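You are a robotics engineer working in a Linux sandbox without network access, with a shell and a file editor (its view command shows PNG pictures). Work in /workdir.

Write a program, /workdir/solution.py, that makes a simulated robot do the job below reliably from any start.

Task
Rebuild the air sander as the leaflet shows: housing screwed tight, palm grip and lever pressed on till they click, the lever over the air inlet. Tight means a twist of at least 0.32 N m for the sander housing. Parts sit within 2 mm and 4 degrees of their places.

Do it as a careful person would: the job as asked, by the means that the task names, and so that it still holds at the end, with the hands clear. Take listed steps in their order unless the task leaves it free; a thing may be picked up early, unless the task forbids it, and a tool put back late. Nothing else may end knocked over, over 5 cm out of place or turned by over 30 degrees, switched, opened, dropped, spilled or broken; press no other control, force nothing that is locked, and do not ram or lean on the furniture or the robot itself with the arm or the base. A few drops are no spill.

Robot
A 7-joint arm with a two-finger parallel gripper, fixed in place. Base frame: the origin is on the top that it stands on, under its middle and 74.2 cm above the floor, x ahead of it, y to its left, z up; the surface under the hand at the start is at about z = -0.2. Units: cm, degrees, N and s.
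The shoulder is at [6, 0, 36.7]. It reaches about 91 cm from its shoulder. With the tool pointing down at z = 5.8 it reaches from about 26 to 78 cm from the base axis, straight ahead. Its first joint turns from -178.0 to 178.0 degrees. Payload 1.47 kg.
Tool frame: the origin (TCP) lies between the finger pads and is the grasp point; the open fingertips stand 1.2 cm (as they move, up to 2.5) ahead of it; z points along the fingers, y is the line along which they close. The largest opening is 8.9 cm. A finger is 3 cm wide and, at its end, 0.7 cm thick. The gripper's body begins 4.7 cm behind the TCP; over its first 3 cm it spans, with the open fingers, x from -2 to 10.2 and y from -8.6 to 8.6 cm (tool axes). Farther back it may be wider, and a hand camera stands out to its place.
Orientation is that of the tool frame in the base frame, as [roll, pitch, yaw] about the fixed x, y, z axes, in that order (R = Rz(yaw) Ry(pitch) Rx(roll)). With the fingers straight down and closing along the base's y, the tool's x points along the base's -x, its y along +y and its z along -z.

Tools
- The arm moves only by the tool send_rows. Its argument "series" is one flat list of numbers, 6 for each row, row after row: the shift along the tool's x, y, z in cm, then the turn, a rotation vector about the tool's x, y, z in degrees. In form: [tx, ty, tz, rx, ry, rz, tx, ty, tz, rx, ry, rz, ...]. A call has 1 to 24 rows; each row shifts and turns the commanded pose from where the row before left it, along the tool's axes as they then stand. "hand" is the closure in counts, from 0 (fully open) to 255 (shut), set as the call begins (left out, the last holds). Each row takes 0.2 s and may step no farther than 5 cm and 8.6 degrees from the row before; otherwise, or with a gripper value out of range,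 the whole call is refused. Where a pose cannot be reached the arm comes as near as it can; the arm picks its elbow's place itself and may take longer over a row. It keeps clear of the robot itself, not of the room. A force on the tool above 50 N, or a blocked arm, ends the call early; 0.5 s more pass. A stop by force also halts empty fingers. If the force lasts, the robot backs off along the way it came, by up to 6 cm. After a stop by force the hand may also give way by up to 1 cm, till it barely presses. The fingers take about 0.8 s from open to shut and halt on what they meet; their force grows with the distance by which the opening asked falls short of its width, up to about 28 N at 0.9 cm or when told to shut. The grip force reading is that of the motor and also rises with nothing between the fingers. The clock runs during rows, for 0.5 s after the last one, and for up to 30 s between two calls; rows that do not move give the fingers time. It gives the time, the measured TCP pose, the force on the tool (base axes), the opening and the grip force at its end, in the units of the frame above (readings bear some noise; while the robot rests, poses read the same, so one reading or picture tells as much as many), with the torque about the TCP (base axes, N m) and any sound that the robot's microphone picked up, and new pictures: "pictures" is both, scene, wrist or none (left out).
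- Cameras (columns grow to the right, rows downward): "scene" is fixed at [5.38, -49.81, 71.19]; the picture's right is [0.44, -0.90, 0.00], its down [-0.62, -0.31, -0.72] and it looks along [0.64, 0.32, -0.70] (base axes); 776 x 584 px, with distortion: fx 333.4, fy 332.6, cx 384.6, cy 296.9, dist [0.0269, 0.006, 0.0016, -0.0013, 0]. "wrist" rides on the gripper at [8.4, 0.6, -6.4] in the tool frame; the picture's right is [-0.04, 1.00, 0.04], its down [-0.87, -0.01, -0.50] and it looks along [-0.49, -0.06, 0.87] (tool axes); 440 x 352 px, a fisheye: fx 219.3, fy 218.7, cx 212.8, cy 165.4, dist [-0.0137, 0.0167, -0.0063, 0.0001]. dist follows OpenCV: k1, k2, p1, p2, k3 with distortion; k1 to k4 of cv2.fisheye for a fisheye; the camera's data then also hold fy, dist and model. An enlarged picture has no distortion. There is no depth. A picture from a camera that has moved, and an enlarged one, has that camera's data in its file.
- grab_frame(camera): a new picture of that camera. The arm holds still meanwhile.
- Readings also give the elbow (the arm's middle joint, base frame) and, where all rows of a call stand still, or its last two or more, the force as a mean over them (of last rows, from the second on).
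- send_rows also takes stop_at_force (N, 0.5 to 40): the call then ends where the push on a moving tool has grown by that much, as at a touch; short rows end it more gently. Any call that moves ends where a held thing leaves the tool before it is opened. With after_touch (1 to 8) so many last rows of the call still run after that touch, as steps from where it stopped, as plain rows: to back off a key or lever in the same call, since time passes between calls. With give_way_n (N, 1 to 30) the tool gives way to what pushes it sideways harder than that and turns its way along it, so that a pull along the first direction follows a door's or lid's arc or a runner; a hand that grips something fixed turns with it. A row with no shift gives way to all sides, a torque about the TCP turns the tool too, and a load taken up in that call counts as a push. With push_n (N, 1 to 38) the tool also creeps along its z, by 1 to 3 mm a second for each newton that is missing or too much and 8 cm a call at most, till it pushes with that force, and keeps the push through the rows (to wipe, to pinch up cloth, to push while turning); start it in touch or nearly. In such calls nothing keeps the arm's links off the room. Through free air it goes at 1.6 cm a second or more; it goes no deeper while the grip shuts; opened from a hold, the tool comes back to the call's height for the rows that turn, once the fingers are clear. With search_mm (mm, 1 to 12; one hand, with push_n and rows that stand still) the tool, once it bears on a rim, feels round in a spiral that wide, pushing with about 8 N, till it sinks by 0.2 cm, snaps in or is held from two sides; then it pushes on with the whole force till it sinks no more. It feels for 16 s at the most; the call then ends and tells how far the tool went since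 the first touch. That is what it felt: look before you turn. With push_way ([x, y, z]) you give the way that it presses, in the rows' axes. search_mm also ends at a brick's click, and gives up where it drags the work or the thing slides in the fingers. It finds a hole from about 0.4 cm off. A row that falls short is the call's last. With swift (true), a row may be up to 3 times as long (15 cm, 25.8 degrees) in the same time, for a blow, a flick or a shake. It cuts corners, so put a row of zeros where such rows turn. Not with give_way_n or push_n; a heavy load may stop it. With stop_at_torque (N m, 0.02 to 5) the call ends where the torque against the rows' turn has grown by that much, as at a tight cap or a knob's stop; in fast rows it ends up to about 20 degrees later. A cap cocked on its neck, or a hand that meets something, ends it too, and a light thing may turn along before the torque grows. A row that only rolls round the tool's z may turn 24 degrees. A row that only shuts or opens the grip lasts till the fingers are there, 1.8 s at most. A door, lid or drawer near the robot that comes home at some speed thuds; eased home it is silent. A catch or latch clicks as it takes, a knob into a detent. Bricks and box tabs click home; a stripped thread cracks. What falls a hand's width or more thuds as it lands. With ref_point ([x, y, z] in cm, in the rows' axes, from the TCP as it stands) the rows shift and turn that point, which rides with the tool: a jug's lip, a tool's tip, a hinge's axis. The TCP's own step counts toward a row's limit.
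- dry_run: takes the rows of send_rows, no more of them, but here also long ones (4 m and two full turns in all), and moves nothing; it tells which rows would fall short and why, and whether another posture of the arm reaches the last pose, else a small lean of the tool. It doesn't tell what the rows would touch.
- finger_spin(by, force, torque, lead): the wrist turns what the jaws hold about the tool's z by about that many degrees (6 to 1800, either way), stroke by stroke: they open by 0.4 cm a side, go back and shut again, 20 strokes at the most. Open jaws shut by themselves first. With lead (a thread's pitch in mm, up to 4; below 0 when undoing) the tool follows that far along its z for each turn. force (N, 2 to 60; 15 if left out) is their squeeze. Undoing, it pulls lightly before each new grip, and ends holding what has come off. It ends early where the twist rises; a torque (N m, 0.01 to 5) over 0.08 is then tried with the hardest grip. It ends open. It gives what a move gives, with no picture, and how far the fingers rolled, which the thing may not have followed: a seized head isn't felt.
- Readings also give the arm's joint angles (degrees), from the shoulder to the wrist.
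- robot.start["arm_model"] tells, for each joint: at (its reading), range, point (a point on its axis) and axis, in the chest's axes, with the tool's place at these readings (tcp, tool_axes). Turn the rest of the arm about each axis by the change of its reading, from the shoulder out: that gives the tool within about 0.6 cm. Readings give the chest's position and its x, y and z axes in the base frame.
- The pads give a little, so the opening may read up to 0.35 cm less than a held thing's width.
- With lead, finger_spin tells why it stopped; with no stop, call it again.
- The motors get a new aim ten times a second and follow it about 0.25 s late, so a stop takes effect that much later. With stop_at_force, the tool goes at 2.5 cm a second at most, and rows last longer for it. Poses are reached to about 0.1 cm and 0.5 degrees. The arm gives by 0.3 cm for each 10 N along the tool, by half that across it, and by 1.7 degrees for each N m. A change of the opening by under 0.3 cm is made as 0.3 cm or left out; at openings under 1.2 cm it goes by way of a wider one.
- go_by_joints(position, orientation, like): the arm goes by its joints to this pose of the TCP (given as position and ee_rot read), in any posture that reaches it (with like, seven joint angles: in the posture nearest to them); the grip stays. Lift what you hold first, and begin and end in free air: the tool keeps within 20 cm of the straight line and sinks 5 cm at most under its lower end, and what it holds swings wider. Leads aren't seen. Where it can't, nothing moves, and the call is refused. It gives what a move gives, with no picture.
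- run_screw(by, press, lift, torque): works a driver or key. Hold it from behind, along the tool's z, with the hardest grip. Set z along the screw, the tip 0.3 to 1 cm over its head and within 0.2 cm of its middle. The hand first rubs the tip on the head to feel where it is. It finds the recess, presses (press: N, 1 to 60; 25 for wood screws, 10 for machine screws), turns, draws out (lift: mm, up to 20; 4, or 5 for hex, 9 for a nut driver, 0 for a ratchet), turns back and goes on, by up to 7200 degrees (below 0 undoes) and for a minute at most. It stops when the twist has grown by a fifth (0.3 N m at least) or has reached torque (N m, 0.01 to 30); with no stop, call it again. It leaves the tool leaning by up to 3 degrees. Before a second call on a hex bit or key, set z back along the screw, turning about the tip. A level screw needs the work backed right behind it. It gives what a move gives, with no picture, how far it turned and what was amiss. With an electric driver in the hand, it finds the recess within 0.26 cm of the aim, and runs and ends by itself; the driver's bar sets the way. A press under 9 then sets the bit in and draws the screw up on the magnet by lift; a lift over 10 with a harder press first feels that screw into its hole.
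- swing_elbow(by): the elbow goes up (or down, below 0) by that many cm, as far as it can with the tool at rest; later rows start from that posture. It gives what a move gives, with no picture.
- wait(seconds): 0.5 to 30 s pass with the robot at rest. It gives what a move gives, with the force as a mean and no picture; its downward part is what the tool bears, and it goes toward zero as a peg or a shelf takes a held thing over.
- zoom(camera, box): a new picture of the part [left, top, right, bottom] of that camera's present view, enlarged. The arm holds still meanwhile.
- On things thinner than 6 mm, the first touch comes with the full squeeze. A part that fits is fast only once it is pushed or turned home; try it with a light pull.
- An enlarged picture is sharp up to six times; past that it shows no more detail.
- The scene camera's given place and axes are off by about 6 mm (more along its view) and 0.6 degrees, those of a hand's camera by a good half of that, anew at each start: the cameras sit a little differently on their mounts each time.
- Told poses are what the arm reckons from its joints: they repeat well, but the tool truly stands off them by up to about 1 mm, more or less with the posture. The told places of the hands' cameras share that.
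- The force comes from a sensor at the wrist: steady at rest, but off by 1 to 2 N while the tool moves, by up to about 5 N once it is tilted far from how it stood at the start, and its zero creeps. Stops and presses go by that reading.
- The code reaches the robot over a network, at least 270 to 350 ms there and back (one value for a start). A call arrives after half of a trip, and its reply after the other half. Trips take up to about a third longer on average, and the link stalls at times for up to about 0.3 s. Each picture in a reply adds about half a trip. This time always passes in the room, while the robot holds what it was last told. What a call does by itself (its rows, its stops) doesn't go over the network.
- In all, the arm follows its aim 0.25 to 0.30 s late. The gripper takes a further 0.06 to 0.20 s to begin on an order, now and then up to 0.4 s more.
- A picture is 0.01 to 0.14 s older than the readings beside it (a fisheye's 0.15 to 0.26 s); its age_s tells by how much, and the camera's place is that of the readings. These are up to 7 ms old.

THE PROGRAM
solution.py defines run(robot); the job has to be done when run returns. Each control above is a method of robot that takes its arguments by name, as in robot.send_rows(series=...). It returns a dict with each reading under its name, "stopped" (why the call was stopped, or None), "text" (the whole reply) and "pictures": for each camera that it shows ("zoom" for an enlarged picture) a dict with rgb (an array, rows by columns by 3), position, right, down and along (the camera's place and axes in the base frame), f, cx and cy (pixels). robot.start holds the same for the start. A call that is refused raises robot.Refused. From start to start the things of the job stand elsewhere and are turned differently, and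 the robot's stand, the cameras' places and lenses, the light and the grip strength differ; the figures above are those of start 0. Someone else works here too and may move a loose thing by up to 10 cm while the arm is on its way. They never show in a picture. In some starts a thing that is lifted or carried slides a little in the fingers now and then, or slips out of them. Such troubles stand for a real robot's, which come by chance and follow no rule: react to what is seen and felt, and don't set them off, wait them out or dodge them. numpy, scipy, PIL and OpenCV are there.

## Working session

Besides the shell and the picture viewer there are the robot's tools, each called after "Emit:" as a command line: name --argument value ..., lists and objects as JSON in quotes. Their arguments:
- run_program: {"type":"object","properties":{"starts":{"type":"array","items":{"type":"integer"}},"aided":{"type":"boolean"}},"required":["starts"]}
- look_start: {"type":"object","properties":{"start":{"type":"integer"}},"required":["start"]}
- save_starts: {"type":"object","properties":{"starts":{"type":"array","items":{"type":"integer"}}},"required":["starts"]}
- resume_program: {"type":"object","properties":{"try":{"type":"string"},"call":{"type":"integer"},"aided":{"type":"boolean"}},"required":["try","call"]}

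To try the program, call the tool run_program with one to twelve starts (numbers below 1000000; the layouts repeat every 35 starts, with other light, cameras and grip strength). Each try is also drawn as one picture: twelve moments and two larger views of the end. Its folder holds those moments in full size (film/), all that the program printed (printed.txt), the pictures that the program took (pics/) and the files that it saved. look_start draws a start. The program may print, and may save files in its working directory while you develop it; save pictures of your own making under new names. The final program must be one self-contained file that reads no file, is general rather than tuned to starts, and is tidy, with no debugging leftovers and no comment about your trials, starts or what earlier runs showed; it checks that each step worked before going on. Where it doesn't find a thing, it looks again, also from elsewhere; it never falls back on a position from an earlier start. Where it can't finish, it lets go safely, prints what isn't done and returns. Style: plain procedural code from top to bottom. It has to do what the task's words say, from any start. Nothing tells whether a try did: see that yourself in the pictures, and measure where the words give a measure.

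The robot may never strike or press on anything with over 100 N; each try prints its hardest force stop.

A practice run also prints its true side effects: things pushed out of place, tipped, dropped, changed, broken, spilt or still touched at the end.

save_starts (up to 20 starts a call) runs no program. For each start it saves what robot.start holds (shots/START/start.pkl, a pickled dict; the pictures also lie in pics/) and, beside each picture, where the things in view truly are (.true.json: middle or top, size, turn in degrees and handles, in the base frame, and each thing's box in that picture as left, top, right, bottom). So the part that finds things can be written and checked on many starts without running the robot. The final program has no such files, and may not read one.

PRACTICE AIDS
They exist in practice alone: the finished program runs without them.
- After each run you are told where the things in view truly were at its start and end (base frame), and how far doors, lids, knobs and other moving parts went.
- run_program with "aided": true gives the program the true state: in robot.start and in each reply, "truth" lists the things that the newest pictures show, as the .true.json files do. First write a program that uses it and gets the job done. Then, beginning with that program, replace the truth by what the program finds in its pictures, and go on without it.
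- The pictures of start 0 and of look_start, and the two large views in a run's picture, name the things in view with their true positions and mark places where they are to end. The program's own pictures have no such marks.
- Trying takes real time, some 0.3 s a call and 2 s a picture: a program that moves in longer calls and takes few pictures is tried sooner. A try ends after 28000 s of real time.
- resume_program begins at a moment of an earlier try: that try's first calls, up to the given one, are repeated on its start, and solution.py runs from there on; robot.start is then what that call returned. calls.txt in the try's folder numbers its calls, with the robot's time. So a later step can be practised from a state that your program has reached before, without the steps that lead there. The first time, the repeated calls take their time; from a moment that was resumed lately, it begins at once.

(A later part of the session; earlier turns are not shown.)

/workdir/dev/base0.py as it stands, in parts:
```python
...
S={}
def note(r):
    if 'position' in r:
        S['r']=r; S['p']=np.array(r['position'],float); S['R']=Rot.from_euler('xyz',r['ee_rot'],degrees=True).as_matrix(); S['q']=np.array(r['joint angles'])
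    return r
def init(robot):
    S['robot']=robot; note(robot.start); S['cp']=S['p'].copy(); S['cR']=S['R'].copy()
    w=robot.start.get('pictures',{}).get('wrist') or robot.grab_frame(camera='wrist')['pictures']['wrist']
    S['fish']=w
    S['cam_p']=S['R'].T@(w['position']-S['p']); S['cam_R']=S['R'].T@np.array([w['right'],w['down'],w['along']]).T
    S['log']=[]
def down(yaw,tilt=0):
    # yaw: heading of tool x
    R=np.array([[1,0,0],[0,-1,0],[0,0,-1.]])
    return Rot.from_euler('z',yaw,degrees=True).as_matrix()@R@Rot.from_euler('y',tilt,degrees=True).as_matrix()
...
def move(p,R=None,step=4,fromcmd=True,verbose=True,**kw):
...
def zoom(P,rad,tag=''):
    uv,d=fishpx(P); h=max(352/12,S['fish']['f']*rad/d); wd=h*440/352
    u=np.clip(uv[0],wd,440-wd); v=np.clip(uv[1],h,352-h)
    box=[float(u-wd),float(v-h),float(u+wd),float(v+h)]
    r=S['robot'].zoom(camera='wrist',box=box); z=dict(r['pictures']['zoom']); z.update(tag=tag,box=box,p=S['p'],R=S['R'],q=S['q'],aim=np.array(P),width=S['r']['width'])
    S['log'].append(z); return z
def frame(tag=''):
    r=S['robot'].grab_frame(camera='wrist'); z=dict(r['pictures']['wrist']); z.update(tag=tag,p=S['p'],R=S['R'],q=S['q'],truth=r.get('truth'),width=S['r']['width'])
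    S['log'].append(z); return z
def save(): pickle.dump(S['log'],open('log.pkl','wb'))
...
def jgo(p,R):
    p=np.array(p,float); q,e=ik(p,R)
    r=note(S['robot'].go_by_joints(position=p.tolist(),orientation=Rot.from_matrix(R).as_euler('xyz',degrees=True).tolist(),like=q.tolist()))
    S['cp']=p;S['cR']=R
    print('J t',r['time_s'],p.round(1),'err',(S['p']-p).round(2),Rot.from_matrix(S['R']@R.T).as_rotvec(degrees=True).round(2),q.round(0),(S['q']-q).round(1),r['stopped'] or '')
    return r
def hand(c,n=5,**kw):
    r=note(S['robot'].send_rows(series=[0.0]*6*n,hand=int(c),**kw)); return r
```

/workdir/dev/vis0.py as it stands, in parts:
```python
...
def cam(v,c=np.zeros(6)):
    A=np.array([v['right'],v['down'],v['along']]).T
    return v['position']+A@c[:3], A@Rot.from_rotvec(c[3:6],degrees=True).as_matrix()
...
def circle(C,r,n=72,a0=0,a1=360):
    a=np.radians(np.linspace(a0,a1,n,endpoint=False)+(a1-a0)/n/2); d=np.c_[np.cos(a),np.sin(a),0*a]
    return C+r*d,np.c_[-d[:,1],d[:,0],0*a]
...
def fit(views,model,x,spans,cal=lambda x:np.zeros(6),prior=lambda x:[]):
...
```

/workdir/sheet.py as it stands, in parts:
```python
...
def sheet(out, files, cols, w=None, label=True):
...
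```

```bash
cd /workdir; python3 -c "
import json,pickle
for s in (0,35,70035,11,46,81):
    T={t['name']:t for c in ('scene','wrist') for t in json.load(open(f'shots/{s}/pics/000_{c}.true.json'))['things']}
    d=pickle.load(open(f'shots/{s}/start.pkl','rb'))
    print(s,[(T[n]['centre'],T[n]['size'][0],T[n]['yaw']) for n in ('sander housing','throttle lever')],d['position'],d['pictures']['scene']['position'],d['pictures']['wrist']['along'])
"
```

```text
0 [([78.3, 1.1, 1.8], 8.8, -5.0), ([69.5, -21.7, 0.3], 7.2, 37.0)] [46.25, -0.12, 28.94] [  5.38 -49.81  71.19] [ 0.4954 -0.057  -0.8668]
35 [([78.3, 1.1, 1.8], 8.8, -5.0), ([69.5, -21.7, 0.3], 7.2, 37.0)] [18.23, -30.75, 30.59] [ 39.88 -49.72  55.1 ] [ 0.4568 -0.0316 -0.889 ]
70035 [([78.3, 1.1, 1.8], 8.8, -5.0), ([69.5, -21.7, 0.3], 7.2, 37.0)] [40.27, -4.4, 35.44] [  5.2  -64.52  55.32] [ 0.5001  0.0382 -0.8651]
11 [([45.8, 56.9, 1.4], 8.6, 60.0), ([56.1, 44.2, -0.1], 7.1, 58.0)] [40.99, 34.23, 33.87] [22.3  49.77 54.72] [ 0.494  -0.0439 -0.8684]
46 [([45.8, 56.9, 1.4], 8.6, 60.0), ([56.1, 44.2, -0.1], 7.1, 58.0)] [45.85, -6.44, 34.83] [ 5.36 64.68 54.84] [ 0.4938 -0.0502 -0.8682]
81 [([45.8, 56.9, 1.4], 8.6, 60.0), ([56.1, 44.2, -0.1], 7.1, 58.0)] [38.09, 3.87, 35.98] [ 5.31 49.76 70.74] [ 0.4981 -0.0604 -0.865 ]
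```

```bash
cd /workdir; cat dev/base0.py > solution.py; cat >> solution.py <<'EOF'
def run(robot):
    init(robot); S['model']=robot.start['arm_model']
    F=np.array([42.0,33.3,3.0]); az=43
    hand(200)
    R=down(az); jgo(F+[0,0,24],R)
    for yaw,tilt,dx,dy,dz in [(0,0,0,0,24),(0,0,-8.5,0,9),(0,0,-4,5,10),(0,0,-4,-5,10),(0,0,0,0,10),(120,0,0,0,10),(120,0,-8.5,0,20),(0,0,0,0,10),(-120,0,0,0,10),(-120,0,-8.5,0,9),(0,-25,0,0,10),(0,20,0,0,10)]:
        R=down(az+yaw,tilt)
        r=move(F+R@[dx,dy,0]+[0,0,dz],R,verbose=False)
        zoom(F+[0,0,1],4.5,'shaft')
    R=down(az); move(F+[0,0,10],R)
    X=np.array([54,28,0.]); move(X+[0,0,13],R)
    for c in (200,100,0):
        r=hand(c,6)
        for sgn in (-1,1): zoom(S['p']+S['R']@[1.0,sgn*(r['width']/2+.3)*(c<200),1.6],1.8,'finger')
    hand(200)
    for k in range(3):
        Y=X+[k*2.0,-k*3.0,0]
        move(Y+[0,0,7],R,fromcmd=False)
        for z in (5,4,3.5,3.2,3.0,2.8): move(Y+[0,0,z],R,fromcmd=False)
        move(Y+[0,0,2.8],R,fromcmd=False)
        r=move(Y+[0,0,1],R,step=0.15,stop_at_force=2,fromcmd=False,verbose=False); print(r['position'],r['ft_force'],r['time_s'])
        r=note(robot.send_rows(series=[0.0]*30,push_n=5)); print(r['position'],r['ft_force'],r['time_s'],r['stopped'])
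        move(Y+[0,0,7],R,fromcmd=False)
    save()
EOF
```

```text
(no output)
```

Emit:
run_program --starts '[11,46]'

```text
start 11: the program ran to its end; ended at 99 s after 71 calls; force stops 0; side effects: none; picture: runs/008_start11/film.png
truly, at the start (base frame, cm): large bearing middle [34.5, 38.0, -0.2], turned -74.0 degrees; lower end plate middle [28.2, 44.7, 0.1], turned 28.0 degrees; slotted rotor middle [34.7, 26.2, 0.3], turned 104.0 degrees; motor cylinder middle [35.1, 18.7, 0.3], turned 87.0 degrees; rotor vane middle [21.8, 22.1, 0.6], turned 142.0 degrees; rotor vane middle [23.6, 24.3, 0.6], turned -39.0 degrees; rotor vane middle [25.3, 26.4, 0.6], turned 142.0 degrees; rotor vane middle [27.1, 28.6, 0.6], turned -39.0 degrees; rotor vane middle [28.8, 30.8, 0.6], turned -39.0 degrees; upper end plate middle [55.8, 15.4, 0.0], turned 40.0 degrees; small bearing middle [59.1, 40.2, -0.2], turned -8.0 degrees; sander housing middle [45.8, 56.9, 1.4], turned 60.0 degrees; palm grip middle [44.9, 22.6, 0.0], turned 60.0 degrees; throttle lever middle [56.1, 44.2, -0.1], turned 58.0 degrees; vane holder middle [25.3, 26.4, -0.1], turned 51.0 degrees; leaflet middle [17.7, 58.9, 12.6], turned 43.0 degrees
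truly, at the end (base frame, cm): large bearing middle [34.5, 38.0, -0.2], turned -74.0 degrees; lower end plate middle [28.2, 44.7, 0.1], turned 28.0 degrees; slotted rotor middle [34.7, 26.2, 0.3], turned 104.0 degrees; motor cylinder middle [35.1, 18.7, 0.3], turned 87.0 degrees; rotor vane middle [21.8, 22.1, 0.6], turned 142.0 degrees; rotor vane middle [23.6, 24.3, 0.6], turned -39.0 degrees; rotor vane middle [25.3, 26.4, 0.6], turned 142.0 degrees; rotor vane middle [27.1, 28.6, 0.6], turned -39.0 degrees; rotor vane middle [28.8, 30.8, 0.6], turned -39.0 degrees; upper end plate middle [55.8, 15.4, 0.0], turned 40.0 degrees; small bearing middle [59.1, 40.2, -0.2], turned -8.0 degrees; sander housing middle [45.8, 56.9, 1.4], turned 60.0 degrees; palm grip middle [44.9, 22.6, 0.0], turned 60.0 degrees; throttle lever middle [56.1, 44.2, -0.1], turned 58.0 degrees; vane holder middle [25.3, 26.4, -0.1], turned 51.0 degrees
1.6] F [0.0, -0.3, -0.4] w 1.88 
t 73.9 to [56. 25.  4.] err [-0.05 -0.02  0.06] [0.15 0.28 0.2 ] q [21.2, 44.1, 5.4, 105.1, -6.7, 31.4, -12.3] F [-0.4, -0.3, -0.2] w 1.88 
t 74.9 to [56.  25.   3.5] err [ 0.    0.05 -0.02] [-0.15 -0.14  0.3 ] q [21.9, 44.9, 4.9, 104.9, -7.2, 30.5, -11.7] F [0.1, -0.2, -0.5] w 1.88 
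t 75.9 to [56.  25.   3.2] err [ 0.04 -0.02  0.02] [-0.15 -0.14 -0.3 ] q [21.9, 45.3, 4.8, 104.7, -7.1, 30.3, -11.4] F [-0.3, 0.0, -0.1] w 1.88 
t 77.0 to [56. 25.  3.] err [-0.04  0.01 -0.02] [0.36 0.06 0.1 ] q [21.3, 45.5, 5.2, 104.9, -6.9, 29.7, -12.1] F [-0.3, -0.2, -0.2] w 1.88 
t 78.0 to [56.  25.   2.8] err [ 0.09 -0.05  0.08] [ 0.28 -0.01  0.1 ] q [21.4, 45.7, 5.1, 104.7, -7.0, 29.7, -12.1] F [0.1, -0.2, -0.2] w 1.88 
t 79.1 to [56.  25.   2.8] err [-0.07  0.03 -0.06] [-0.36 -0.06 -0.3 ] q [22.3, 45.9, 4.5, 104.5, -7.3, 29.9, -11.0] F [-0.1, -0.4, -0.2] w 1.88 
[55.95, 24.97, 1.91] [-0.2, -0.3, -0.1] 81.5
[56.01, 24.97, 1.89] [-2.8, -2.2, 6.1] 83.3 None
t 84.7 to [56. 25.  7.] err [-0.02  0.02 -0.19] [-0.14  0.01 -0.1 ] q [21.4, 40.3, 5.5, 106.2, -6.7, 33.9, -11.7] F [0.2, -0.3, -0.6] w 1.88 
t 85.9 to [58. 22.  7.] err [ 0.   -0.06 -0.09] [ 0.42 -0.01  0.1 ] q [17.2, 40.9, 5.9, 105.0, -6.1, 34.3, -16.4] F [0.0, 0.1, 0.1] w 1.88 
t 87.1 to [58. 22.  5.] err [0.03 0.06 0.02] [-0.36 -0.06  0.1 ] q [18.2, 43.6, 5.0, 103.9, -7.0, 33.0, -15.3] F [-0.2, -0.4, -0.2] w 1.88 
t 88.1 to [58. 22.  4.] err [0.04 0.   0.04] [0.01 0.28 0.1 ] q [17.8, 45.0, 5.3, 103.4, -6.8, 32.2, -15.8] F [-0.1, -0.2, -0.1] w 1.88 
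t 89.2 to [58.  22.   3.5] err [-0.08  0.    0.03] [-0.01 -0.14 -0.2 ] q [18.2, 45.4, 5.0, 103.8, -6.9, 31.0, -15.2] F [0.1, -0.4, -0.3] w 1.88 
t 90.2 to [58.  22.   3.2] err [-0.01 -0.05 -0.03] [ 0.07 -0.07 -0.2 ] q [18.1, 46.0, 5.0, 103.4, -7.0, 30.8, -15.3] F [0.0, -0.1, 0.0] w 1.88 
t 91.2 to [58. 22.  3.] err [ 0.04  0.05 -0.04] [ 0.07 -0.07  0.3 ] q [18.1, 46.4, 5.0, 103.1, -7.1, 30.7, -15.6] F [0.3, -0.4, -0.2] w 1.88 
t 92.2 to [58.  22.   2.8] err [-0.04 -0.04 -0.04] [ 0.07 -0.07 -0.2 ] q [18.1, 46.6, 4.9, 103.3, -7.0, 30.4, -15.2] F [0.0, -0.5, -0.6] w 1.88 
t 93.2 to [58.  22.   2.8] err [0.04 0.08 0.09] [ 0.07 -0.07 -0.2 ] q [18.2, 46.5, 4.9, 103.1, -7.0, 30.6, -15.2] F [0.1, -0.2, -0.3] w 1.88 
[58.01, 21.98, 1.91] [-0.1, -0.3, 0.3] 95.7
[58.04, 21.99, 1.9] [-2.3, -0.8, 5.5] 97.5 None
t 98.8 to [58. 22.  7.] err [-0.16 -0.02 -0.28] [-0.2   0.22 -0.  ] q [17.7, 41.1, 5.6, 104.8, -6.7, 34.7, -15.6] F [-0.1, -0.4, -0.9] w 1.88

start 46: the program ran to its end; ended at 106 s after 71 calls; force stops 0; side effects: none; picture: runs/008_start46/film.png
truly, at the start (base frame, cm): large bearing middle [34.5, 38.0, -0.2], turned -74.0 degrees; lower end plate middle [28.2, 44.7, 0.1], turned 28.0 degrees; slotted rotor middle [34.7, 26.2, 0.3], turned 104.0 degrees; motor cylinder middle [35.1, 18.7, 0.3], turned 87.0 degrees; rotor vane middle [21.8, 22.1, 0.6], turned 142.0 degrees; rotor vane middle [23.6, 24.3, 0.6], turned -39.0 degrees; rotor vane middle [25.3, 26.4, 0.6], turned 142.0 degrees; rotor vane middle [27.1, 28.6, 0.6], turned -39.0 degrees; rotor vane middle [28.8, 30.8, 0.6], turned -39.0 degrees; upper end plate middle [55.8, 15.4, 0.0], turned 40.0 degrees; small bearing middle [59.1, 40.2, -0.2], turned -8.0 degrees; sander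 housing middle [45.8, 56.9, 1.4], turned 60.0 degrees; palm grip middle [44.9, 22.6, 0.0], turned 60.0 degrees; throttle lever middle [56.1, 44.2, -0.1], turned 58.0 degrees
truly, at the end (base frame, cm): large bearing middle [34.5, 38.0, -0.2], turned -74.0 degrees; lower end plate middle [28.2, 44.7, 0.1], turned 28.0 degrees; slotted rotor middle [34.7, 26.2, 0.3], turned 104.0 degrees; motor cylinder middle [35.1, 18.7, 0.3], turned 87.0 degrees; rotor vane middle [21.8, 22.1, 0.6], turned 142.0 degrees; rotor vane middle [23.6, 24.3, 0.6], turned -39.0 degrees; rotor vane middle [25.3, 26.4, 0.6], turned 142.0 degrees; rotor vane middle [27.1, 28.6, 0.6], turned -39.0 degrees; rotor vane middle [28.8, 30.8, 0.6], turned -39.0 degrees; upper end plate middle [53.2, 9.2, 0.0], turned 40.0 degrees; small bearing middle [59.1, 40.2, -0.2], turned -8.0 degrees; sander housing middle [45.8, 56.9, 1.4], turned 60.0 degrees; palm grip middle [44.9, 22.6, 0.0], turned 60.0 degrees; throttle lever middle [56.1, 44.2, -0.1], turned 58.0 degrees; vane holder middle [25.3, 26.4, -0.1], turned 51.0 degrees
31.8, -11.6] F [0.0, -0.2, 0.4] w 1.92 
t 79.1 to [56. 25.  4.] err [ 0.01 -0.02  0.04] [-0.07 -0.07  0.1 ] q [21.3, 44.1, 5.4, 105.3, -7.5, 30.9, -11.4] F [0.1, 0.0, 0.4] w 1.92 
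t 80.2 to [56.  25.   3.5] err [ 0.03 -0.01  0.01] [-0.07 -0.07  0.  ] q [21.4, 44.8, 5.3, 105.0, -7.6, 30.4, -11.3] F [0.0, 0.0, 0.5] w 1.92 
t 81.2 to [56.  25.   3.2] err [-0.01  0.03  0.  ] [-0.07 -0.07  0.  ] q [21.5, 45.3, 5.2, 104.8, -7.6, 30.1, -11.3] F [0.5, 0.1, 0.7] w 1.92 
t 82.4 to [56. 25.  3.] err [-0.03  0.   -0.05] [ 0.29  0.27 -0.  ] q [21.0, 45.7, 5.6, 104.6, -7.3, 30.2, -11.8] F [-0.2, -0.2, 0.8] w 1.92 
t 83.5 to [56.  25.   2.8] err [-0.03 -0.03  0.01] [-0.07 -0.07  0.1 ] q [21.5, 45.8, 5.1, 104.7, -7.7, 29.8, -11.3] F [0.3, -0.7, 0.5] w 1.92 
t 84.6 to [56.  25.   2.8] err [-0.01 -0.02  0.02] [-0.07 -0.07  0.  ] q [21.5, 45.8, 5.2, 104.7, -7.7, 29.8, -11.3] F [0.2, -0.7, 0.5] w 1.92 
[55.98, 25.0, 1.89] [0.0, -0.5, 0.6] 87.2
[55.99, 25.0, 1.89] [-2.1, -1.6, 4.9] 89.1 None
t 90.6 to [56. 25.  7.] err [-0.03  0.04 -0.14] [-0.08 -0.21 -0.  ] q [20.9, 40.2, 6.0, 106.4, -7.2, 33.7, -11.6] F [0.0, 0.0, 0.6] w 1.92 
t 91.8 to [58. 22.  7.] err [ 0.02 -0.11 -0.07] [ 0.15  0.28 -0.3 ] q [17.0, 41.0, 6.1, 104.6, -6.5, 35.0, -15.7] F [0.0, -0.2, 0.4] w 1.92 
t 92.9 to [58. 22.  5.] err [0.1  0.07 0.07] [-0.15 -0.14  0.2 ] q [17.8, 43.6, 5.5, 103.9, -7.4, 32.8, -15.2] F [0.7, 0.0, 0.9] w 1.92 
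t 94.1 to [58. 22.  4.] err [-0.12  0.05 -0.03] [-0.15 -0.14  0.2 ] q [17.9, 44.8, 5.3, 104.0, -7.6, 31.5, -15.1] F [0.1, 0.1, 0.6] w 1.92 
t 95.3 to [58.  22.   3.5] err [ 0.07 -0.01  0.06] [ 0.22  0.2  -0.3 ] q [17.4, 45.7, 5.6, 103.2, -7.1, 31.6, -15.3] F [-0.1, -0.1, 0.6] w 1.92 
t 96.5 to [58.  22.   3.2] err [-0.04  0.01 -0.05] [-0.15 -0.14  0.2 ] q [18.0, 46.0, 5.2, 103.5, -7.7, 30.8, -15.0] F [0.0, -0.2, 0.4] w 1.92 
t 97.6 to [58. 22.  3.] err [ 0.03 -0.1   0.01] [ 0.15  0.28 -0.3 ] q [17.4, 46.4, 5.5, 103.0, -7.2, 31.1, -15.3] F [-0.3, -0.1, 0.4] w 1.92 
t 98.7 to [58.  22.   2.8] err [ 0.    0.07 -0.03] [-0.15 -0.14  0.2 ] q [18.0, 46.6, 5.1, 103.1, -7.7, 30.6, -15.0] F [-0.1, -0.3, 0.8] w 1.92 
t 99.8 to [58.  22.   2.8] err [-0.08  0.    0.  ] [-0.15 -0.14  0.2 ] q [18.0, 46.5, 5.2, 103.3, -7.7, 30.5, -15.0] F [-0.1, -0.4, 0.6] w 1.92 
[58.0, 21.99, 1.89] [-0.2, -0.2, 1.0] 102.5
[58.03, 21.99, 1.88] [-1.9, -1.1, 4.8] 104.4 None
t 105.9 to [58. 22.  7.] err [-0.07 -0.01 -0.27] [ 0.28 -0.01  0.2 ] q [16.9, 41.1, 6.3, 104.9, -6.9, 34.2, -15.8] F [0.0, 0.0, 0.2] w 1.92
```

```bash
cd /workdir; cat > dev/t2.py <<'EOF'
from vis0 import *
def model(x,v):
    C=np.r_[x[6:8],0]; d=np.array([42.05,33.3])-v['position'][:2]; a=np.degrees(np.arctan2(d[1],d[0])); D=np.linalg.norm(d)
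    h=180-np.degrees(np.arccos(min(1,2.4/D)))
    E=[(circle(C+[0,0,x[8]],x[9],50,a-h,a+h),(.33,.33,.33)),(circle(C+[0,0,x[12]],x[13],36),None),(circle(C+[0,0,x[14]],x[15],40,*((a+100,a+260) if D>3 else (0,360))),(.5,.5,-1))]
    if D>3: E.append((circle(C+[0,0,x[10]],x[11],30,a+h+10,a+350-h),(.33,.33,.33)))
    return E
for s in (11,46):
  L=pickle.load(open(f'runs/008_start{s}/log.pkl','rb'))
  A=[v for v in L if v['tag']=='shaft']
  for V in (A,A[:10]):
    x0=np.r_[np.zeros(6),42.05,33.3,2.74,2.35,2.2,2.35,7.55,0.46,-0.2,3.5]
    x,r,obs=fit(V,model,x0,[14,8,5,3,2,2],cal=lambda x:x[:6],prior=lambda x:x[:6]/0.3)
    print(x.round(3),np.median(np.abs(r.fun)).round(2))
    v=V[0]; print(' mount',(v['R'].T@(cam(v,x)[0]-v['p'])).round(3))
    o=[]
    for v in A:
        y,rr,_=fit([v],lambda y,v:model(np.r_[x[:6],y[:2],x[8:]+np.array([1,0,1,0,1,0,1,0])*y[2]],v),np.r_[x[6:8],0],[5,3,2],cal=lambda y:x[:6]); o.append((y-np.r_[x[6:8],0]))
    print((np.array(o).T*100).round(1))
    if V is A: np.save(f'dev/cal{s}.npy',x)
sheet('v/a.png',[v['rgb'][:,:,::-1]*np.uint8(1) for s in (11,46) for v in pickle.load(open(f'runs/008_start{s}/log.pkl','rb')) if v['tag']=='finger'][1:9],4,360)
EOF
python3 dev/t2.py
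```

```text
[-0.333  0.166  0.451 -0.244 -0.094  0.11  41.939 33.396  3.339  2.367
  2.759  2.345  7.994  0.464  0.077  3.541] 0.4
 mount [ 8.162  0.228 -6.175]
[[-0.3 -0.9 -6.6  3.5 -0.1  0.4 -1.6  0.2  0.5  0.5  2.9  0.2]
 [-0.5 -0.6  4.9  0.9  0.3 -0.4  0.9 -2.1 -0.5  2.8 -0.6  2.5]
 [ 2.1  2.  -3.4  1.6 -0.1  0.2 -4.2 -0.4 -0.2 -0.4  0.4  3.4]]
[-3.2600e-01  4.3600e-01 -2.0000e-02 -2.4800e-01 -1.2100e-01  1.6000e-01
  4.1938e+01  3.3394e+01  3.8860e+00  2.3660e+00  3.3350e+00  2.3500e+00
  8.5380e+00  4.6100e-01  6.4000e-01  3.5410e+00] 0.38
 mount [ 8.161  0.234 -6.718]
[[ -0.3  -0.5  -5.7   3.3   0.3   0.1  -1.2   0.5   0.9   0.   20.6 -13.8]
 [ -0.3  -0.8   5.2   0.8   1.   -0.4   1.6  -1.5  -0.9   2.8  15.6  -9.6]
 [  2.2   1.8  -3.2   1.7   0.4   0.3  -3.5  -0.2   0.1  -0.6  -4.1   0.2]]
[ 3.1000e-02 -1.7000e-02  4.6000e-02 -1.7200e-01  1.0400e-01  2.8000e-02
  4.1931e+01  3.3440e+01  3.3530e+00  2.3590e+00  2.8040e+00  2.3500e+00
  7.9800e+00  4.6400e-01  1.1500e-01  3.5330e+00] 0.31
 mount [ 8.851e+00 -3.000e-03 -6.842e+00]
[[ 0.2  0.2 -1.6  1.8 -0.3 -1.4  4.7 -0.7 -0.4  0.2  3.6  0.4]
 [ 0.2  0.7 -2.  -2.4  3.  -0.1 -0.2  0.4  0.9  0.1 -2.3  0.2]
 [-0.6  2.4  1.1 -0.3 -0.  -2.  -0.6  1.6 -1.7 -0.9  1.3  1.8]]
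[ 6.1000e-02 -4.6770e+00  8.2450e+00 -5.1000e-02  4.3000e-02  2.0000e-02
  4.1943e+01  3.3464e+01 -6.1140e+00  2.3630e+00 -6.6430e+00  2.3520e+00
 -1.4640e+00  4.6300e-01 -9.3410e+00  3.5380e+00] 0.33
 mount [8.843e+00 2.000e-03 2.588e+00]
[[  0.4   1.   -1.2   2.2   0.3  -0.5   1.6  -1.8  -0.2  -0.2 -13.7 -13.2]
 [ -0.2   0.7  -1.6  -2.7   3.5   0.4  -0.8   0.7   0.3  -0.2  -9.4  -1.3]
 [ -1.    3.6   1.8   0.5   0.2  -1.6  -1.1   1.8  -0.7   0.6  -6.4 -26.1]]
```

View /workdir/v/a.png

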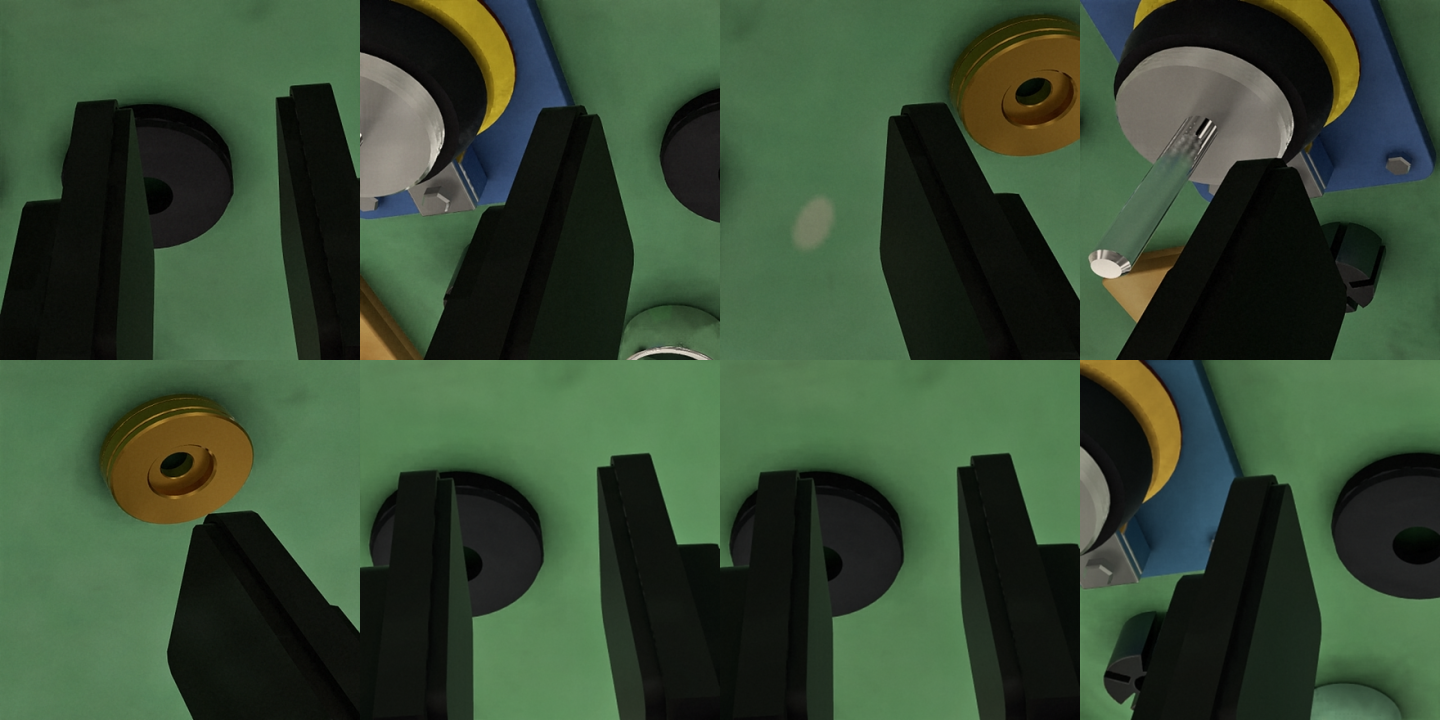

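```bash
cd /workdir; cat >> dev/base0.py <<'EOF'
import builtins
def print(*a):
    with open('log.txt','a') as f: builtins.print(*a,file=f)
EOF
cat dev/base0.py > solution.py; cat >> solution.py <<'EOF'
def err(tag,r=None):
    print(tag,S['r']['time_s'],((S['p']-S['cp'])*100).round(0),Rot.from_matrix(S['R']@S['cR'].T).as_rotvec(degrees=True).round(1))
def run(robot):
    init(robot); S['model']=robot.start['arm_model']
    F=np.array([42.0,33.3,3.0]); az=43
    hand(200)
    R=down(az); P=F+R@[-4,0,0]+[0,0,10]; jgo(P,R)
    for d in ([0,6,0],[0,-6,0],[6,0,0],[-6,0,0],[0,0,-6]):
        move(P+R@d,R,verbose=False); move(P,R,verbose=False); err('arrive')
        zoom(F+[0,0,1],4.5,'a')
        note(robot.wait(seconds=0.5)); err(' waited')
        zoom(F+[0,0,1],4.5,'b')
        hand(200,2); err(' zero rows')
        zoom(F+[0,0,1],4.5,'c')
    for k in range(5):
        move(S['cp']+[0,0,-.25],R,verbose=False); err('down')
    for ax in (0,1):
      for sg in (1,-1):
        for k in range(4):
            move(S['cp']+sg*0.02*R[:,ax],R,verbose=False); err(f'side{ax}{sg}')
    save()
EOF
cat > dev/t4.py <<'EOF'
from vis0 import *
import glob
exec(open('dev/t2.py').read().split('for s in')[0])
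x=np.load('dev/cal11.npy')
d=sorted(glob.glob('runs/*_start11'))[-1]
L=pickle.load(open(d+'/log.pkl','rb'))
for v in L:
    y,rr,_=fit([v],lambda y,v:model(np.r_[x[:6],y[:2],x[8:]+np.array([1,0,1,0,1,0,1,0])*y[2]],v),np.r_[x[6:8],0],[5,3,2],cal=lambda y:x[:6]); print(v['tag'],((y-np.r_[x[6:8],0])*100).round(1),v['position'],v['age_s'],end='\n' if v['tag']=='c' else ' ')
print(open(d+'/log.txt').read())
EOF
```

```text
(no output)
```

Emit:
run_program --starts '[11]'

```text
start 11: the program ran to its end; ended at 59 s after 58 calls; force stops 0; side effects: none; picture: runs/009_start11/film.png
truly, at the start (base frame, cm): large bearing middle [34.5, 38.0, -0.2], turned -74.0 degrees; lower end plate middle [28.2, 44.7, 0.1], turned 28.0 degrees; slotted rotor middle [34.7, 26.2, 0.3], turned 104.0 degrees; motor cylinder middle [35.1, 18.7, 0.3], turned 87.0 degrees; rotor vane middle [21.8, 22.1, 0.6], turned 142.0 degrees; rotor vane middle [23.6, 24.3, 0.6], turned -39.0 degrees; rotor vane middle [25.3, 26.4, 0.6], turned 142.0 degrees; rotor vane middle [27.1, 28.6, 0.6], turned -39.0 degrees; rotor vane middle [28.8, 30.8, 0.6], turned -39.0 degrees; upper end plate middle [55.8, 15.4, 0.0], turned 40.0 degrees; small bearing middle [59.1, 40.2, -0.2], turned -8.0 degrees; sander housing middle [45.8, 56.9, 1.4], turned 60.0 degrees; palm grip middle [44.9, 22.6, 0.0], turned 60.0 degrees; throttle lever middle [56.1, 44.2, -0.1], turned 58.0 degrees; vane holder middle [25.3, 26.4, -0.1], turned 51.0 degrees; leaflet middle [17.7, 58.9, 12.6], turned 43.0 degrees
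truly, at the end (base frame, cm): large bearing middle [34.5, 38.0, -0.2], turned -74.0 degrees; lower end plate middle [28.2, 44.7, 0.1], turned 28.0 degrees; slotted rotor middle [34.7, 26.2, 0.3], turned 104.0 degrees; motor cylinder middle [35.1, 18.7, 0.3], turned 87.0 degrees; rotor vane middle [21.8, 22.1, 0.6], turned 142.0 degrees; rotor vane middle [23.6, 24.3, 0.6], turned -39.0 degrees; rotor vane middle [25.3, 26.4, 0.6], turned 142.0 degrees; rotor vane middle [27.1, 28.6, 0.6], turned -39.0 degrees; rotor vane middle [28.8, 30.8, 0.6], turned -39.0 degrees; upper end plate middle [55.8, 15.4, 0.0], turned 40.0 degrees; small bearing middle [59.1, 40.2, -0.2], turned -8.0 degrees; sander housing middle [45.8, 56.9, 1.4], turned 60.0 degrees; palm grip middle [44.9, 22.6, 0.0], turned 60.0 degrees; throttle lever middle [56.1, 44.2, -0.1], turned 58.0 degrees; vane holder middle [25.3, 26.4, -0.1], turned 51.0 degrees; leaflet middle [17.7, 58.9, 12.6], turned 43.0 degrees
```

```bash
cd /workdir; python3 dev/t4.py
```

```text
a [ 4.8 -1.7  0.5] [45.69 35.96 19.38] 0.175 b [1.2 0.6 0.7] [45.71 35.95 19.37] 0.175 c [1.2 1.1 0.8] [45.71 35.95 19.37] 0.171
a [-2.2 -0.6 -0.4] [45.72 35.91 19.44] 0.183 b [ 0.4 -0.8  0.9] [45.7  35.93 19.44] 0.182 c [ 0.4 -0.7  0.9] [45.7  35.93 19.44] 0.178
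a [0.9 0.  1.6] [45.71 35.94 19.4 ] 0.186 b [ 0.9 -1.   1. ] [45.71 35.93 19.39] 0.162 c [ 1.1 -1.   1.5] [45.71 35.93 19.39] 0.169
a [-0.6 -2.5  1.4] [45.74 35.93 19.39] 0.18 b [ 0.4 -0.5  2.4] [45.72 35.92 19.41] 0.176 c [ 0.4 -0.3  2.5] [45.72 35.92 19.41] 0.162
a [1.7 4.  7.1] [45.69 35.93 19.44] 0.174 b [1.1 1.5 3.6] [45.69 35.92 19.45] 0.16 c [1.2 1.6 3.7] [45.69 35.92 19.45] 0.18
J t 6.0 [39.1 30.6 13. ] err [ 0.03  0.03 -0.03] [-0.14  0.15  0.  ] [ 43.  17.   0. 133.   0.  30.  -0.] [-0.2  0.1  0.3 -0.3 -0.1  0.3  0.2] 
arrive 8.4 [-7. -4. -7.] [-0.2  0.1  0. ]
 waited 10.2 [-1. -2. -7.] [-0.1  0.1  0. ]
 zero rows 11.8 [-1. -2. -7.] [-0.1  0.1  0. ]
arrive 14.7 [-2.  2. -3.] [-0.1  0.2  0.1]
 waited 16.4 [-0. -1.  1.] [-0.1  0.1  0. ]
 zero rows 18.1 [-0. -1.  1.] [-0.1  0.1  0. ]
arrive 21.0 [ 3. -0.  0.] [0. 0. 0.]
 waited 22.8 [-0. -2. -4.] [-0.1  0.1  0. ]
 zero rows 24.5 [-0. -2. -4.] [-0.1  0.1  0. ]
arrive 27.4 [-0. -3. -5.] [-0.2  0.2 -0. ]
 waited 29.1 [ 1. -4. -3.] [-0.1  0.1  0. ]
 zero rows 30.8 [ 1. -4. -4.] [-0.1  0.1  0. ]
arrive 33.7 [ 2. -3.  0.] [-0.1  0.1  0.1]
 waited 35.4 [-1. -5.  1.] [-0.1  0.1  0. ]
 zero rows 37.1 [-1. -5.  1.] [-0.1  0.1  0. ]
down 38.6 [ 2. -1.  3.] [-0.1  0.1  0. ]
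down 39.6 [ 2. -2.  3.] [-0.1  0.1  0. ]
down 40.6 [ 1. -3. -3.] [-0.1  0.1  0. ]
down 41.6 [ 1. -2.  0.] [-0.1  0.1  0. ]
down 42.7 [-0. -2.  3.] [-0.1  0.1  0. ]
side01 43.7 [-4. -6.  1.] [-0.1  0.1  0. ]
side01 44.7 [-5. -7.  2.] [-0.1  0.1  0. ]
side01 45.7 [2. 2. 0.] [-0.1  0.1  0. ]
side01 46.7 [1. 0. 0.] [-0.1  0.1  0. ]
side0-1 47.8 [2. 2. 0.] [-0.1  0.1  0. ]
side0-1 48.8 [4. 3. 0.] [-0.1  0.1  0. ]
side0-1 49.8 [3. 2. 0.] [-0.1  0.1  0. ]
side0-1 50.8 [ 4.  3. -1.] [-0.1  0.1  0. ]
side11 51.8 [2. 4. 0.] [-0.1  0.1  0. ]
side11 53.0 [1. 6. 0.] [-0.1  0.1  0. ]
side11 54.0 [-1.  7.  0.] [-0.1  0.1  0. ]
side11 55.0 [6. 1. 0.] [-0.1  0.1  0. ]
side1-1 56.0 [6. 0. 0.] [-0.1  0.1  0. ]
side1-1 57.0 [-1.  7. -1.] [-0.1  0.1  0. ]
side1-1 58.1 [-1.  4. -1.] [-0.1  0.1  0. ]
side1-1 59.1 [ 1.  3. -1.] [-0.1  0.1  0. ]
```

View /workdir/v/a.png

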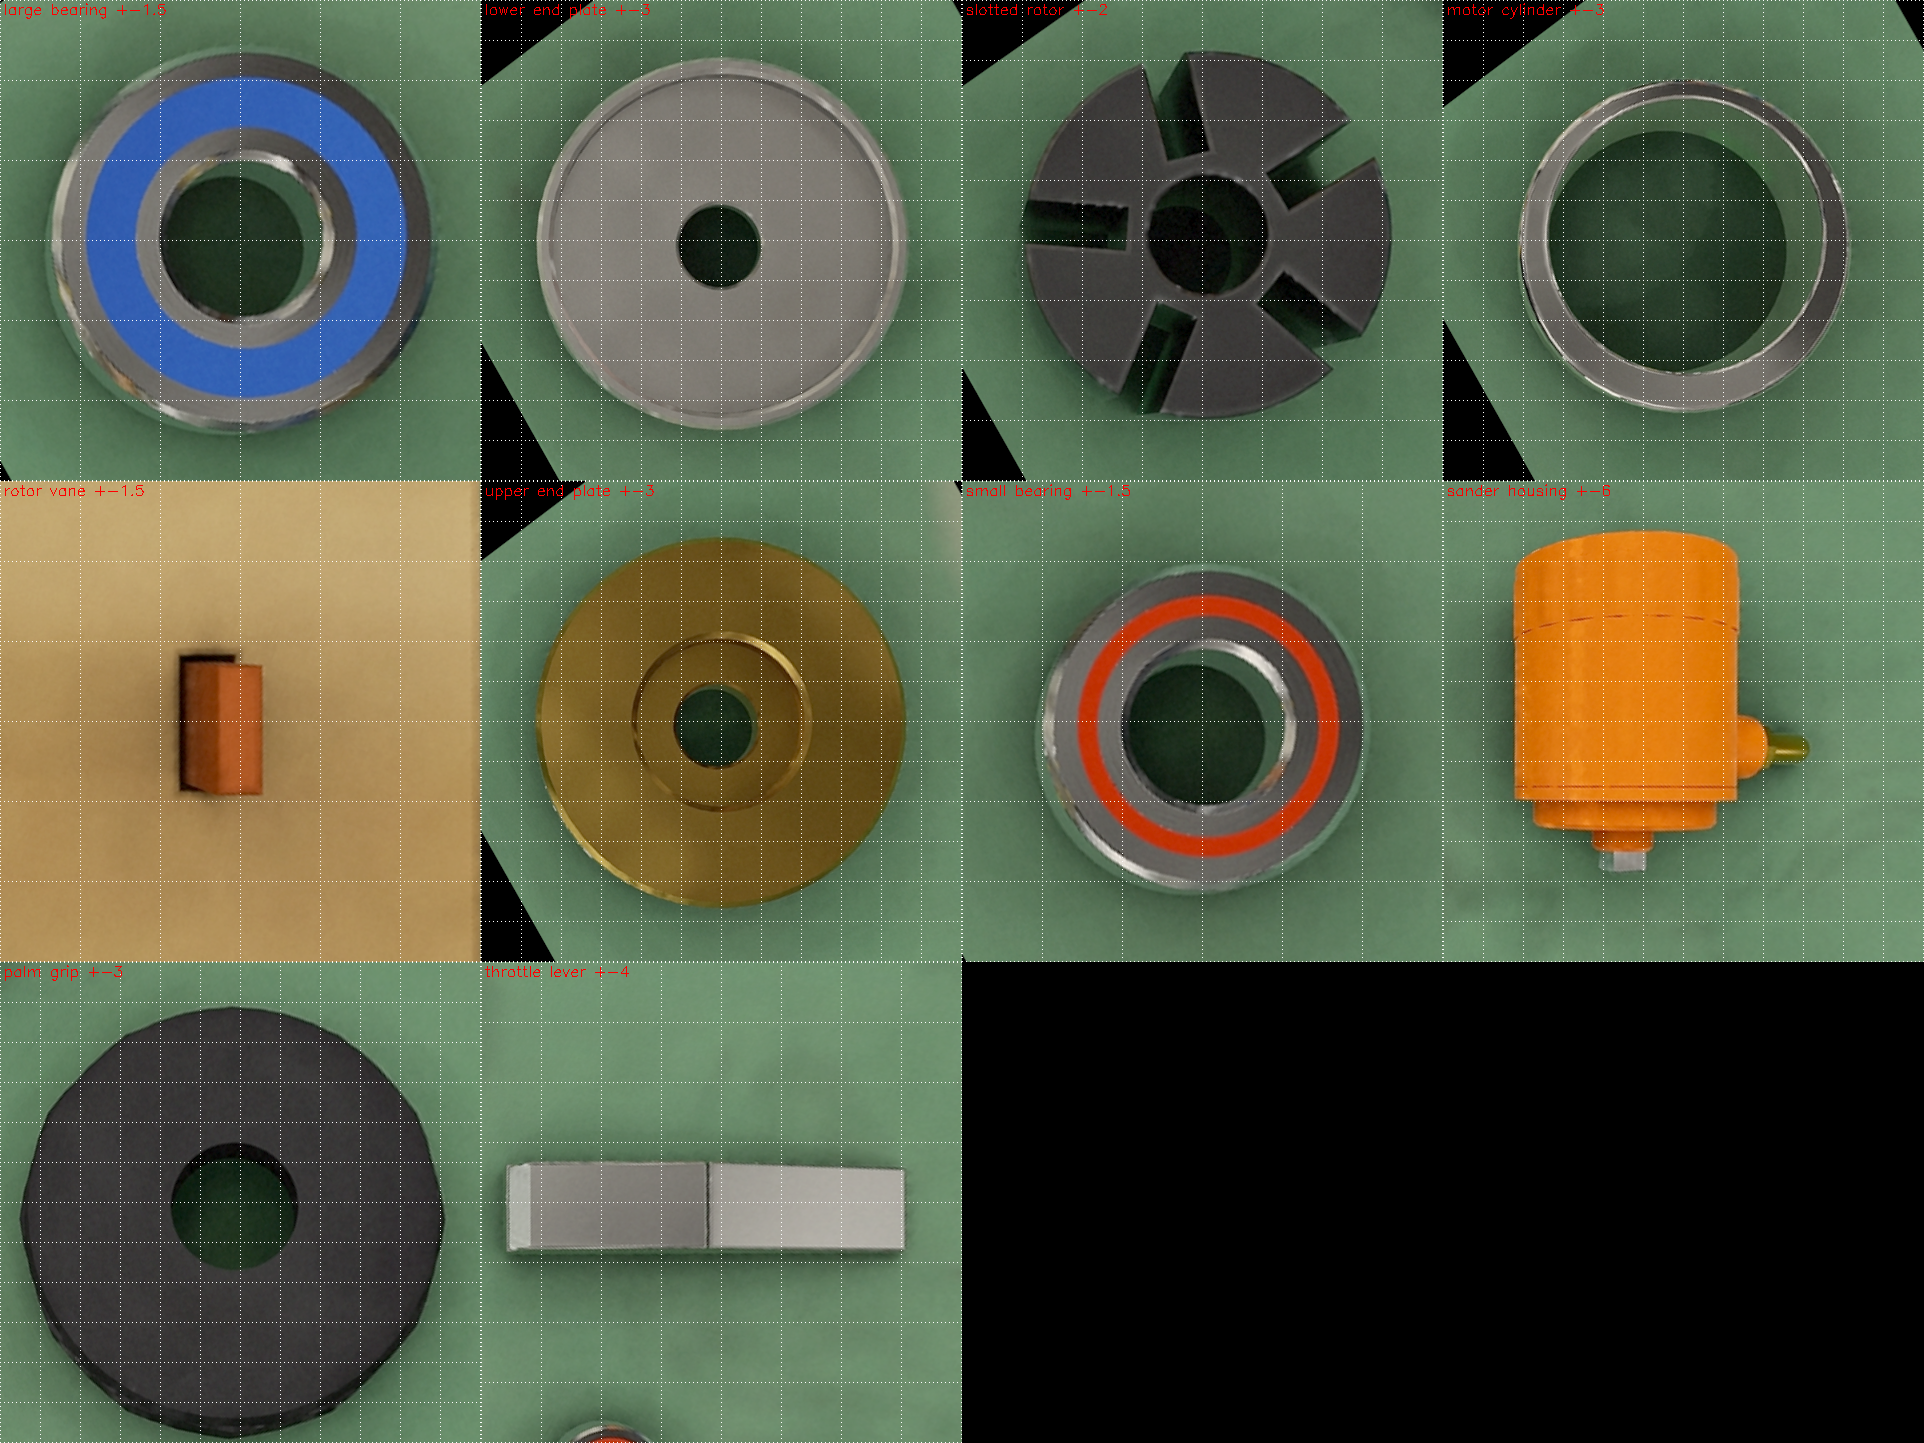

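```bash
cd /workdir
cat > dev/x_common.py <<'EOF'
Z0=-0.6; SH=np.array([41.94,33.40,0]); AZ=43
def tip(w): return -3+np.sqrt(5.5**2-(w/2-.9)**2)
def counts(w): return int(np.clip((8.88-w)/0.0349,0,255))
def show(tag,r):
    print(tag,r['time_s'],r['position'],'F',r['ft_force'],'T',r['torque'],'w',r['width'],r['finger_force'],r['stopped'] or '',{k:v for k,v in r.items() if k not in('stopped','text','time_s','position','ee_rot','ft_force','torque','width','finger_force','joint angles','elbow','chest position','chest axes','truth','pictures','mean force')})
def mv(p,R=None,**kw): return move(p,R,verbose=False,**kw)
def rest(): return note(S['robot'].wait(seconds=0.5))
def truth(names):
    for t in frame('t')['truth']:
        if t['name'] in names: print('  TRUTH',t['name'],t['centre'],t['yaw'],t['tilt'],t['foot_top_z'],{k:v for k,v in t.items() if k not in('name','centre','size','yaw','tilt','foot_top_z','box')})
def topview(R,z,names):
    mv(np.r_[S['cp'][:2],14.5],R); mv(SH+R@[-8.2,0,0]+[0,0,14.5],R); rest(); zoom(SH+[0,0,z],3,'top'); truth(names)
def pick(c,w,R,clear=0.15):
    z=Z0+clear+tip(w); jgo(np.r_[c,16],R); mv(np.r_[c,z+3],R,hand=counts(w+1.2)); show(' down',mv(np.r_[c,z],R,stop_at_force=4)); show(' grip',hand(255,5)); mv(np.r_[c,16],R)
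EOF
cat dev/base0.py dev/x_common.py > solution.py; cat >> solution.py <<'EOF'
def run(robot):
    init(robot); S['model']=robot.start['arm_model']
    R=down(AZ)
    for n,c,w,h,seat,clear,dyaw in [('large bearing',[34.54,38.015],2.41,.844,3.34,.15,0),('lower end plate',[28.22,44.66],4.64,1.48,3.34,.3,0),('slotted rotor',[34.75,26.25],3.05,1.82,4.54,.6,104+72*2-180-AZ),('motor cylinder',[35.12,18.64],4.18,1.86,4.54,.6,0)]:
        print(n); pick(c,w,down(AZ+dyaw),clear)
        b=tip(w)+clear
        jgo(SH+[0,0,16],R); mv(SH+[0,0,8.2+b+0.6],R); show(' hover',rest()); zoom(S['p']-[0,0,b-h],w/2+.5,'held')
        show(' insert',mv(SH+[0,0,seat+b-0.3],R,stop_at_force=8)); show(' rest',rest())
        if S['p'][2]>seat+b+.15:
            show(' search',note(robot.send_rows(series=[0.0]*18,push_n=10,search_mm=3))); S['cp']=S['p'].copy()
        print(' bottom at',S['p'][2]-b)
        show(' open',hand(counts(w+1.0),4)); topview(R,seat+h,[n])
    V=[[28.83,30.78],[27.08,28.6],[25.33,26.43],[23.57,24.26],[21.82,22.09]]
    for k,c in enumerate(V[:5]):
        Rv=down(-39); print('vane',k)
        pick(np.array(c)-1.05*Rv[:2,0],.29,Rv,1.35)
        b=tip(.29)+1.35-.29
        R=down(AZ+72*(k-2)); P=SH-R[:,0]*(1.12+1.05)
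        jgo(P+[0,0,14],R); rest(); zoom(S['p']+S['R']@[1.3,0,2.9],1.2,'heldvane')
        mv(P+[0,0,6.4+b+0.5],R); show(' hover',rest()); print('  err',R.T@(S['p']-S['cp'])); zoom(SH+[0,0,6.4],2.5,'hover')
        show(' insert',mv(P+[0,0,6.4+2.5+0.1],R,stop_at_force=3,step=0.2)); show(' rest',rest()); print('  err',R.T@(S['p']-P))
        if S['p'][2]>6.4+b-.3:
            show(' search',note(robot.send_rows(series=[0.0]*18,push_n=3,search_mm=2))); S['cp']=S['p'].copy()
        show(' open',hand(counts(1.0),6)); topview(R,6.4,['slotted rotor'] if k<4 else ['rotor vane','slotted rotor'])
    save()
EOF
```

```text
(no output)
```

Emit:
run_program --starts '[11]' --aided true

```text
start 11: the program ran to its end; ended at 356 s after 172 calls; force stops 0; side effects: none; picture: runs/010_start11/film.png
truly, at the start (base frame, cm): large bearing middle [34.5, 38.0, -0.2], turned -74.0 degrees; lower end plate middle [28.2, 44.7, 0.1], turned 28.0 degrees; slotted rotor middle [34.7, 26.2, 0.3], turned 104.0 degrees; motor cylinder middle [35.1, 18.7, 0.3], turned 87.0 degrees; rotor vane middle [21.8, 22.1, 0.6], turned 142.0 degrees; rotor vane middle [23.6, 24.3, 0.6], turned -39.0 degrees; rotor vane middle [25.3, 26.4, 0.6], turned 142.0 degrees; rotor vane middle [27.1, 28.6, 0.6], turned -39.0 degrees; rotor vane middle [28.8, 30.8, 0.6], turned -39.0 degrees; upper end plate middle [55.8, 15.4, 0.0], turned 40.0 degrees; small bearing middle [59.1, 40.2, -0.2], turned -8.0 degrees; sander housing middle [45.8, 56.9, 1.4], turned 60.0 degrees; palm grip middle [44.9, 22.6, 0.0], turned 60.0 degrees; throttle lever middle [56.1, 44.2, -0.1], turned 58.0 degrees; vane holder middle [25.3, 26.4, -0.1], turned 51.0 degrees; leaflet middle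 [17.7, 58.9, 12.6], turned 43.0 degrees
truly, at the end (base frame, cm): lower end plate middle [41.9, 33.4, 6.2], turned 24.0 degrees; slotted rotor middle [41.9, 33.4, 7.6], turned 76.0 degrees; motor cylinder middle [34.8, 25.8, 0.3], turned 87.0 degrees; rotor vane middle [43.4, 33.5, 7.5], turned 3.0 degrees; rotor vane middle [46.5, 26.2, -0.5], turned 81.0 degrees; rotor vane middle [24.6, 27.2, 0.8], turned -40.0 degrees; rotor vane middle [41.0, 34.0, 7.6], turned -35.0 degrees; rotor vane middle [42.4, 35.1, 7.5], turned -106.0 degrees; upper end plate middle [55.8, 15.4, 0.0], turned 40.0 degrees; small bearing middle [59.1, 40.2, -0.2], turned -8.0 degrees; sander housing middle [45.8, 56.9, 1.4], turned 60.0 degrees; palm grip middle [44.9, 22.6, 0.0], turned 60.0 degrees; throttle lever middle [56.1, 44.2, -0.1], turned 58.0 degrees; vane holder middle [25.3, 26.4, -0.1], turned 51.0 degrees; leaflet middle [17.7, 58.9, 12.6], turned 43.0 degrees
```

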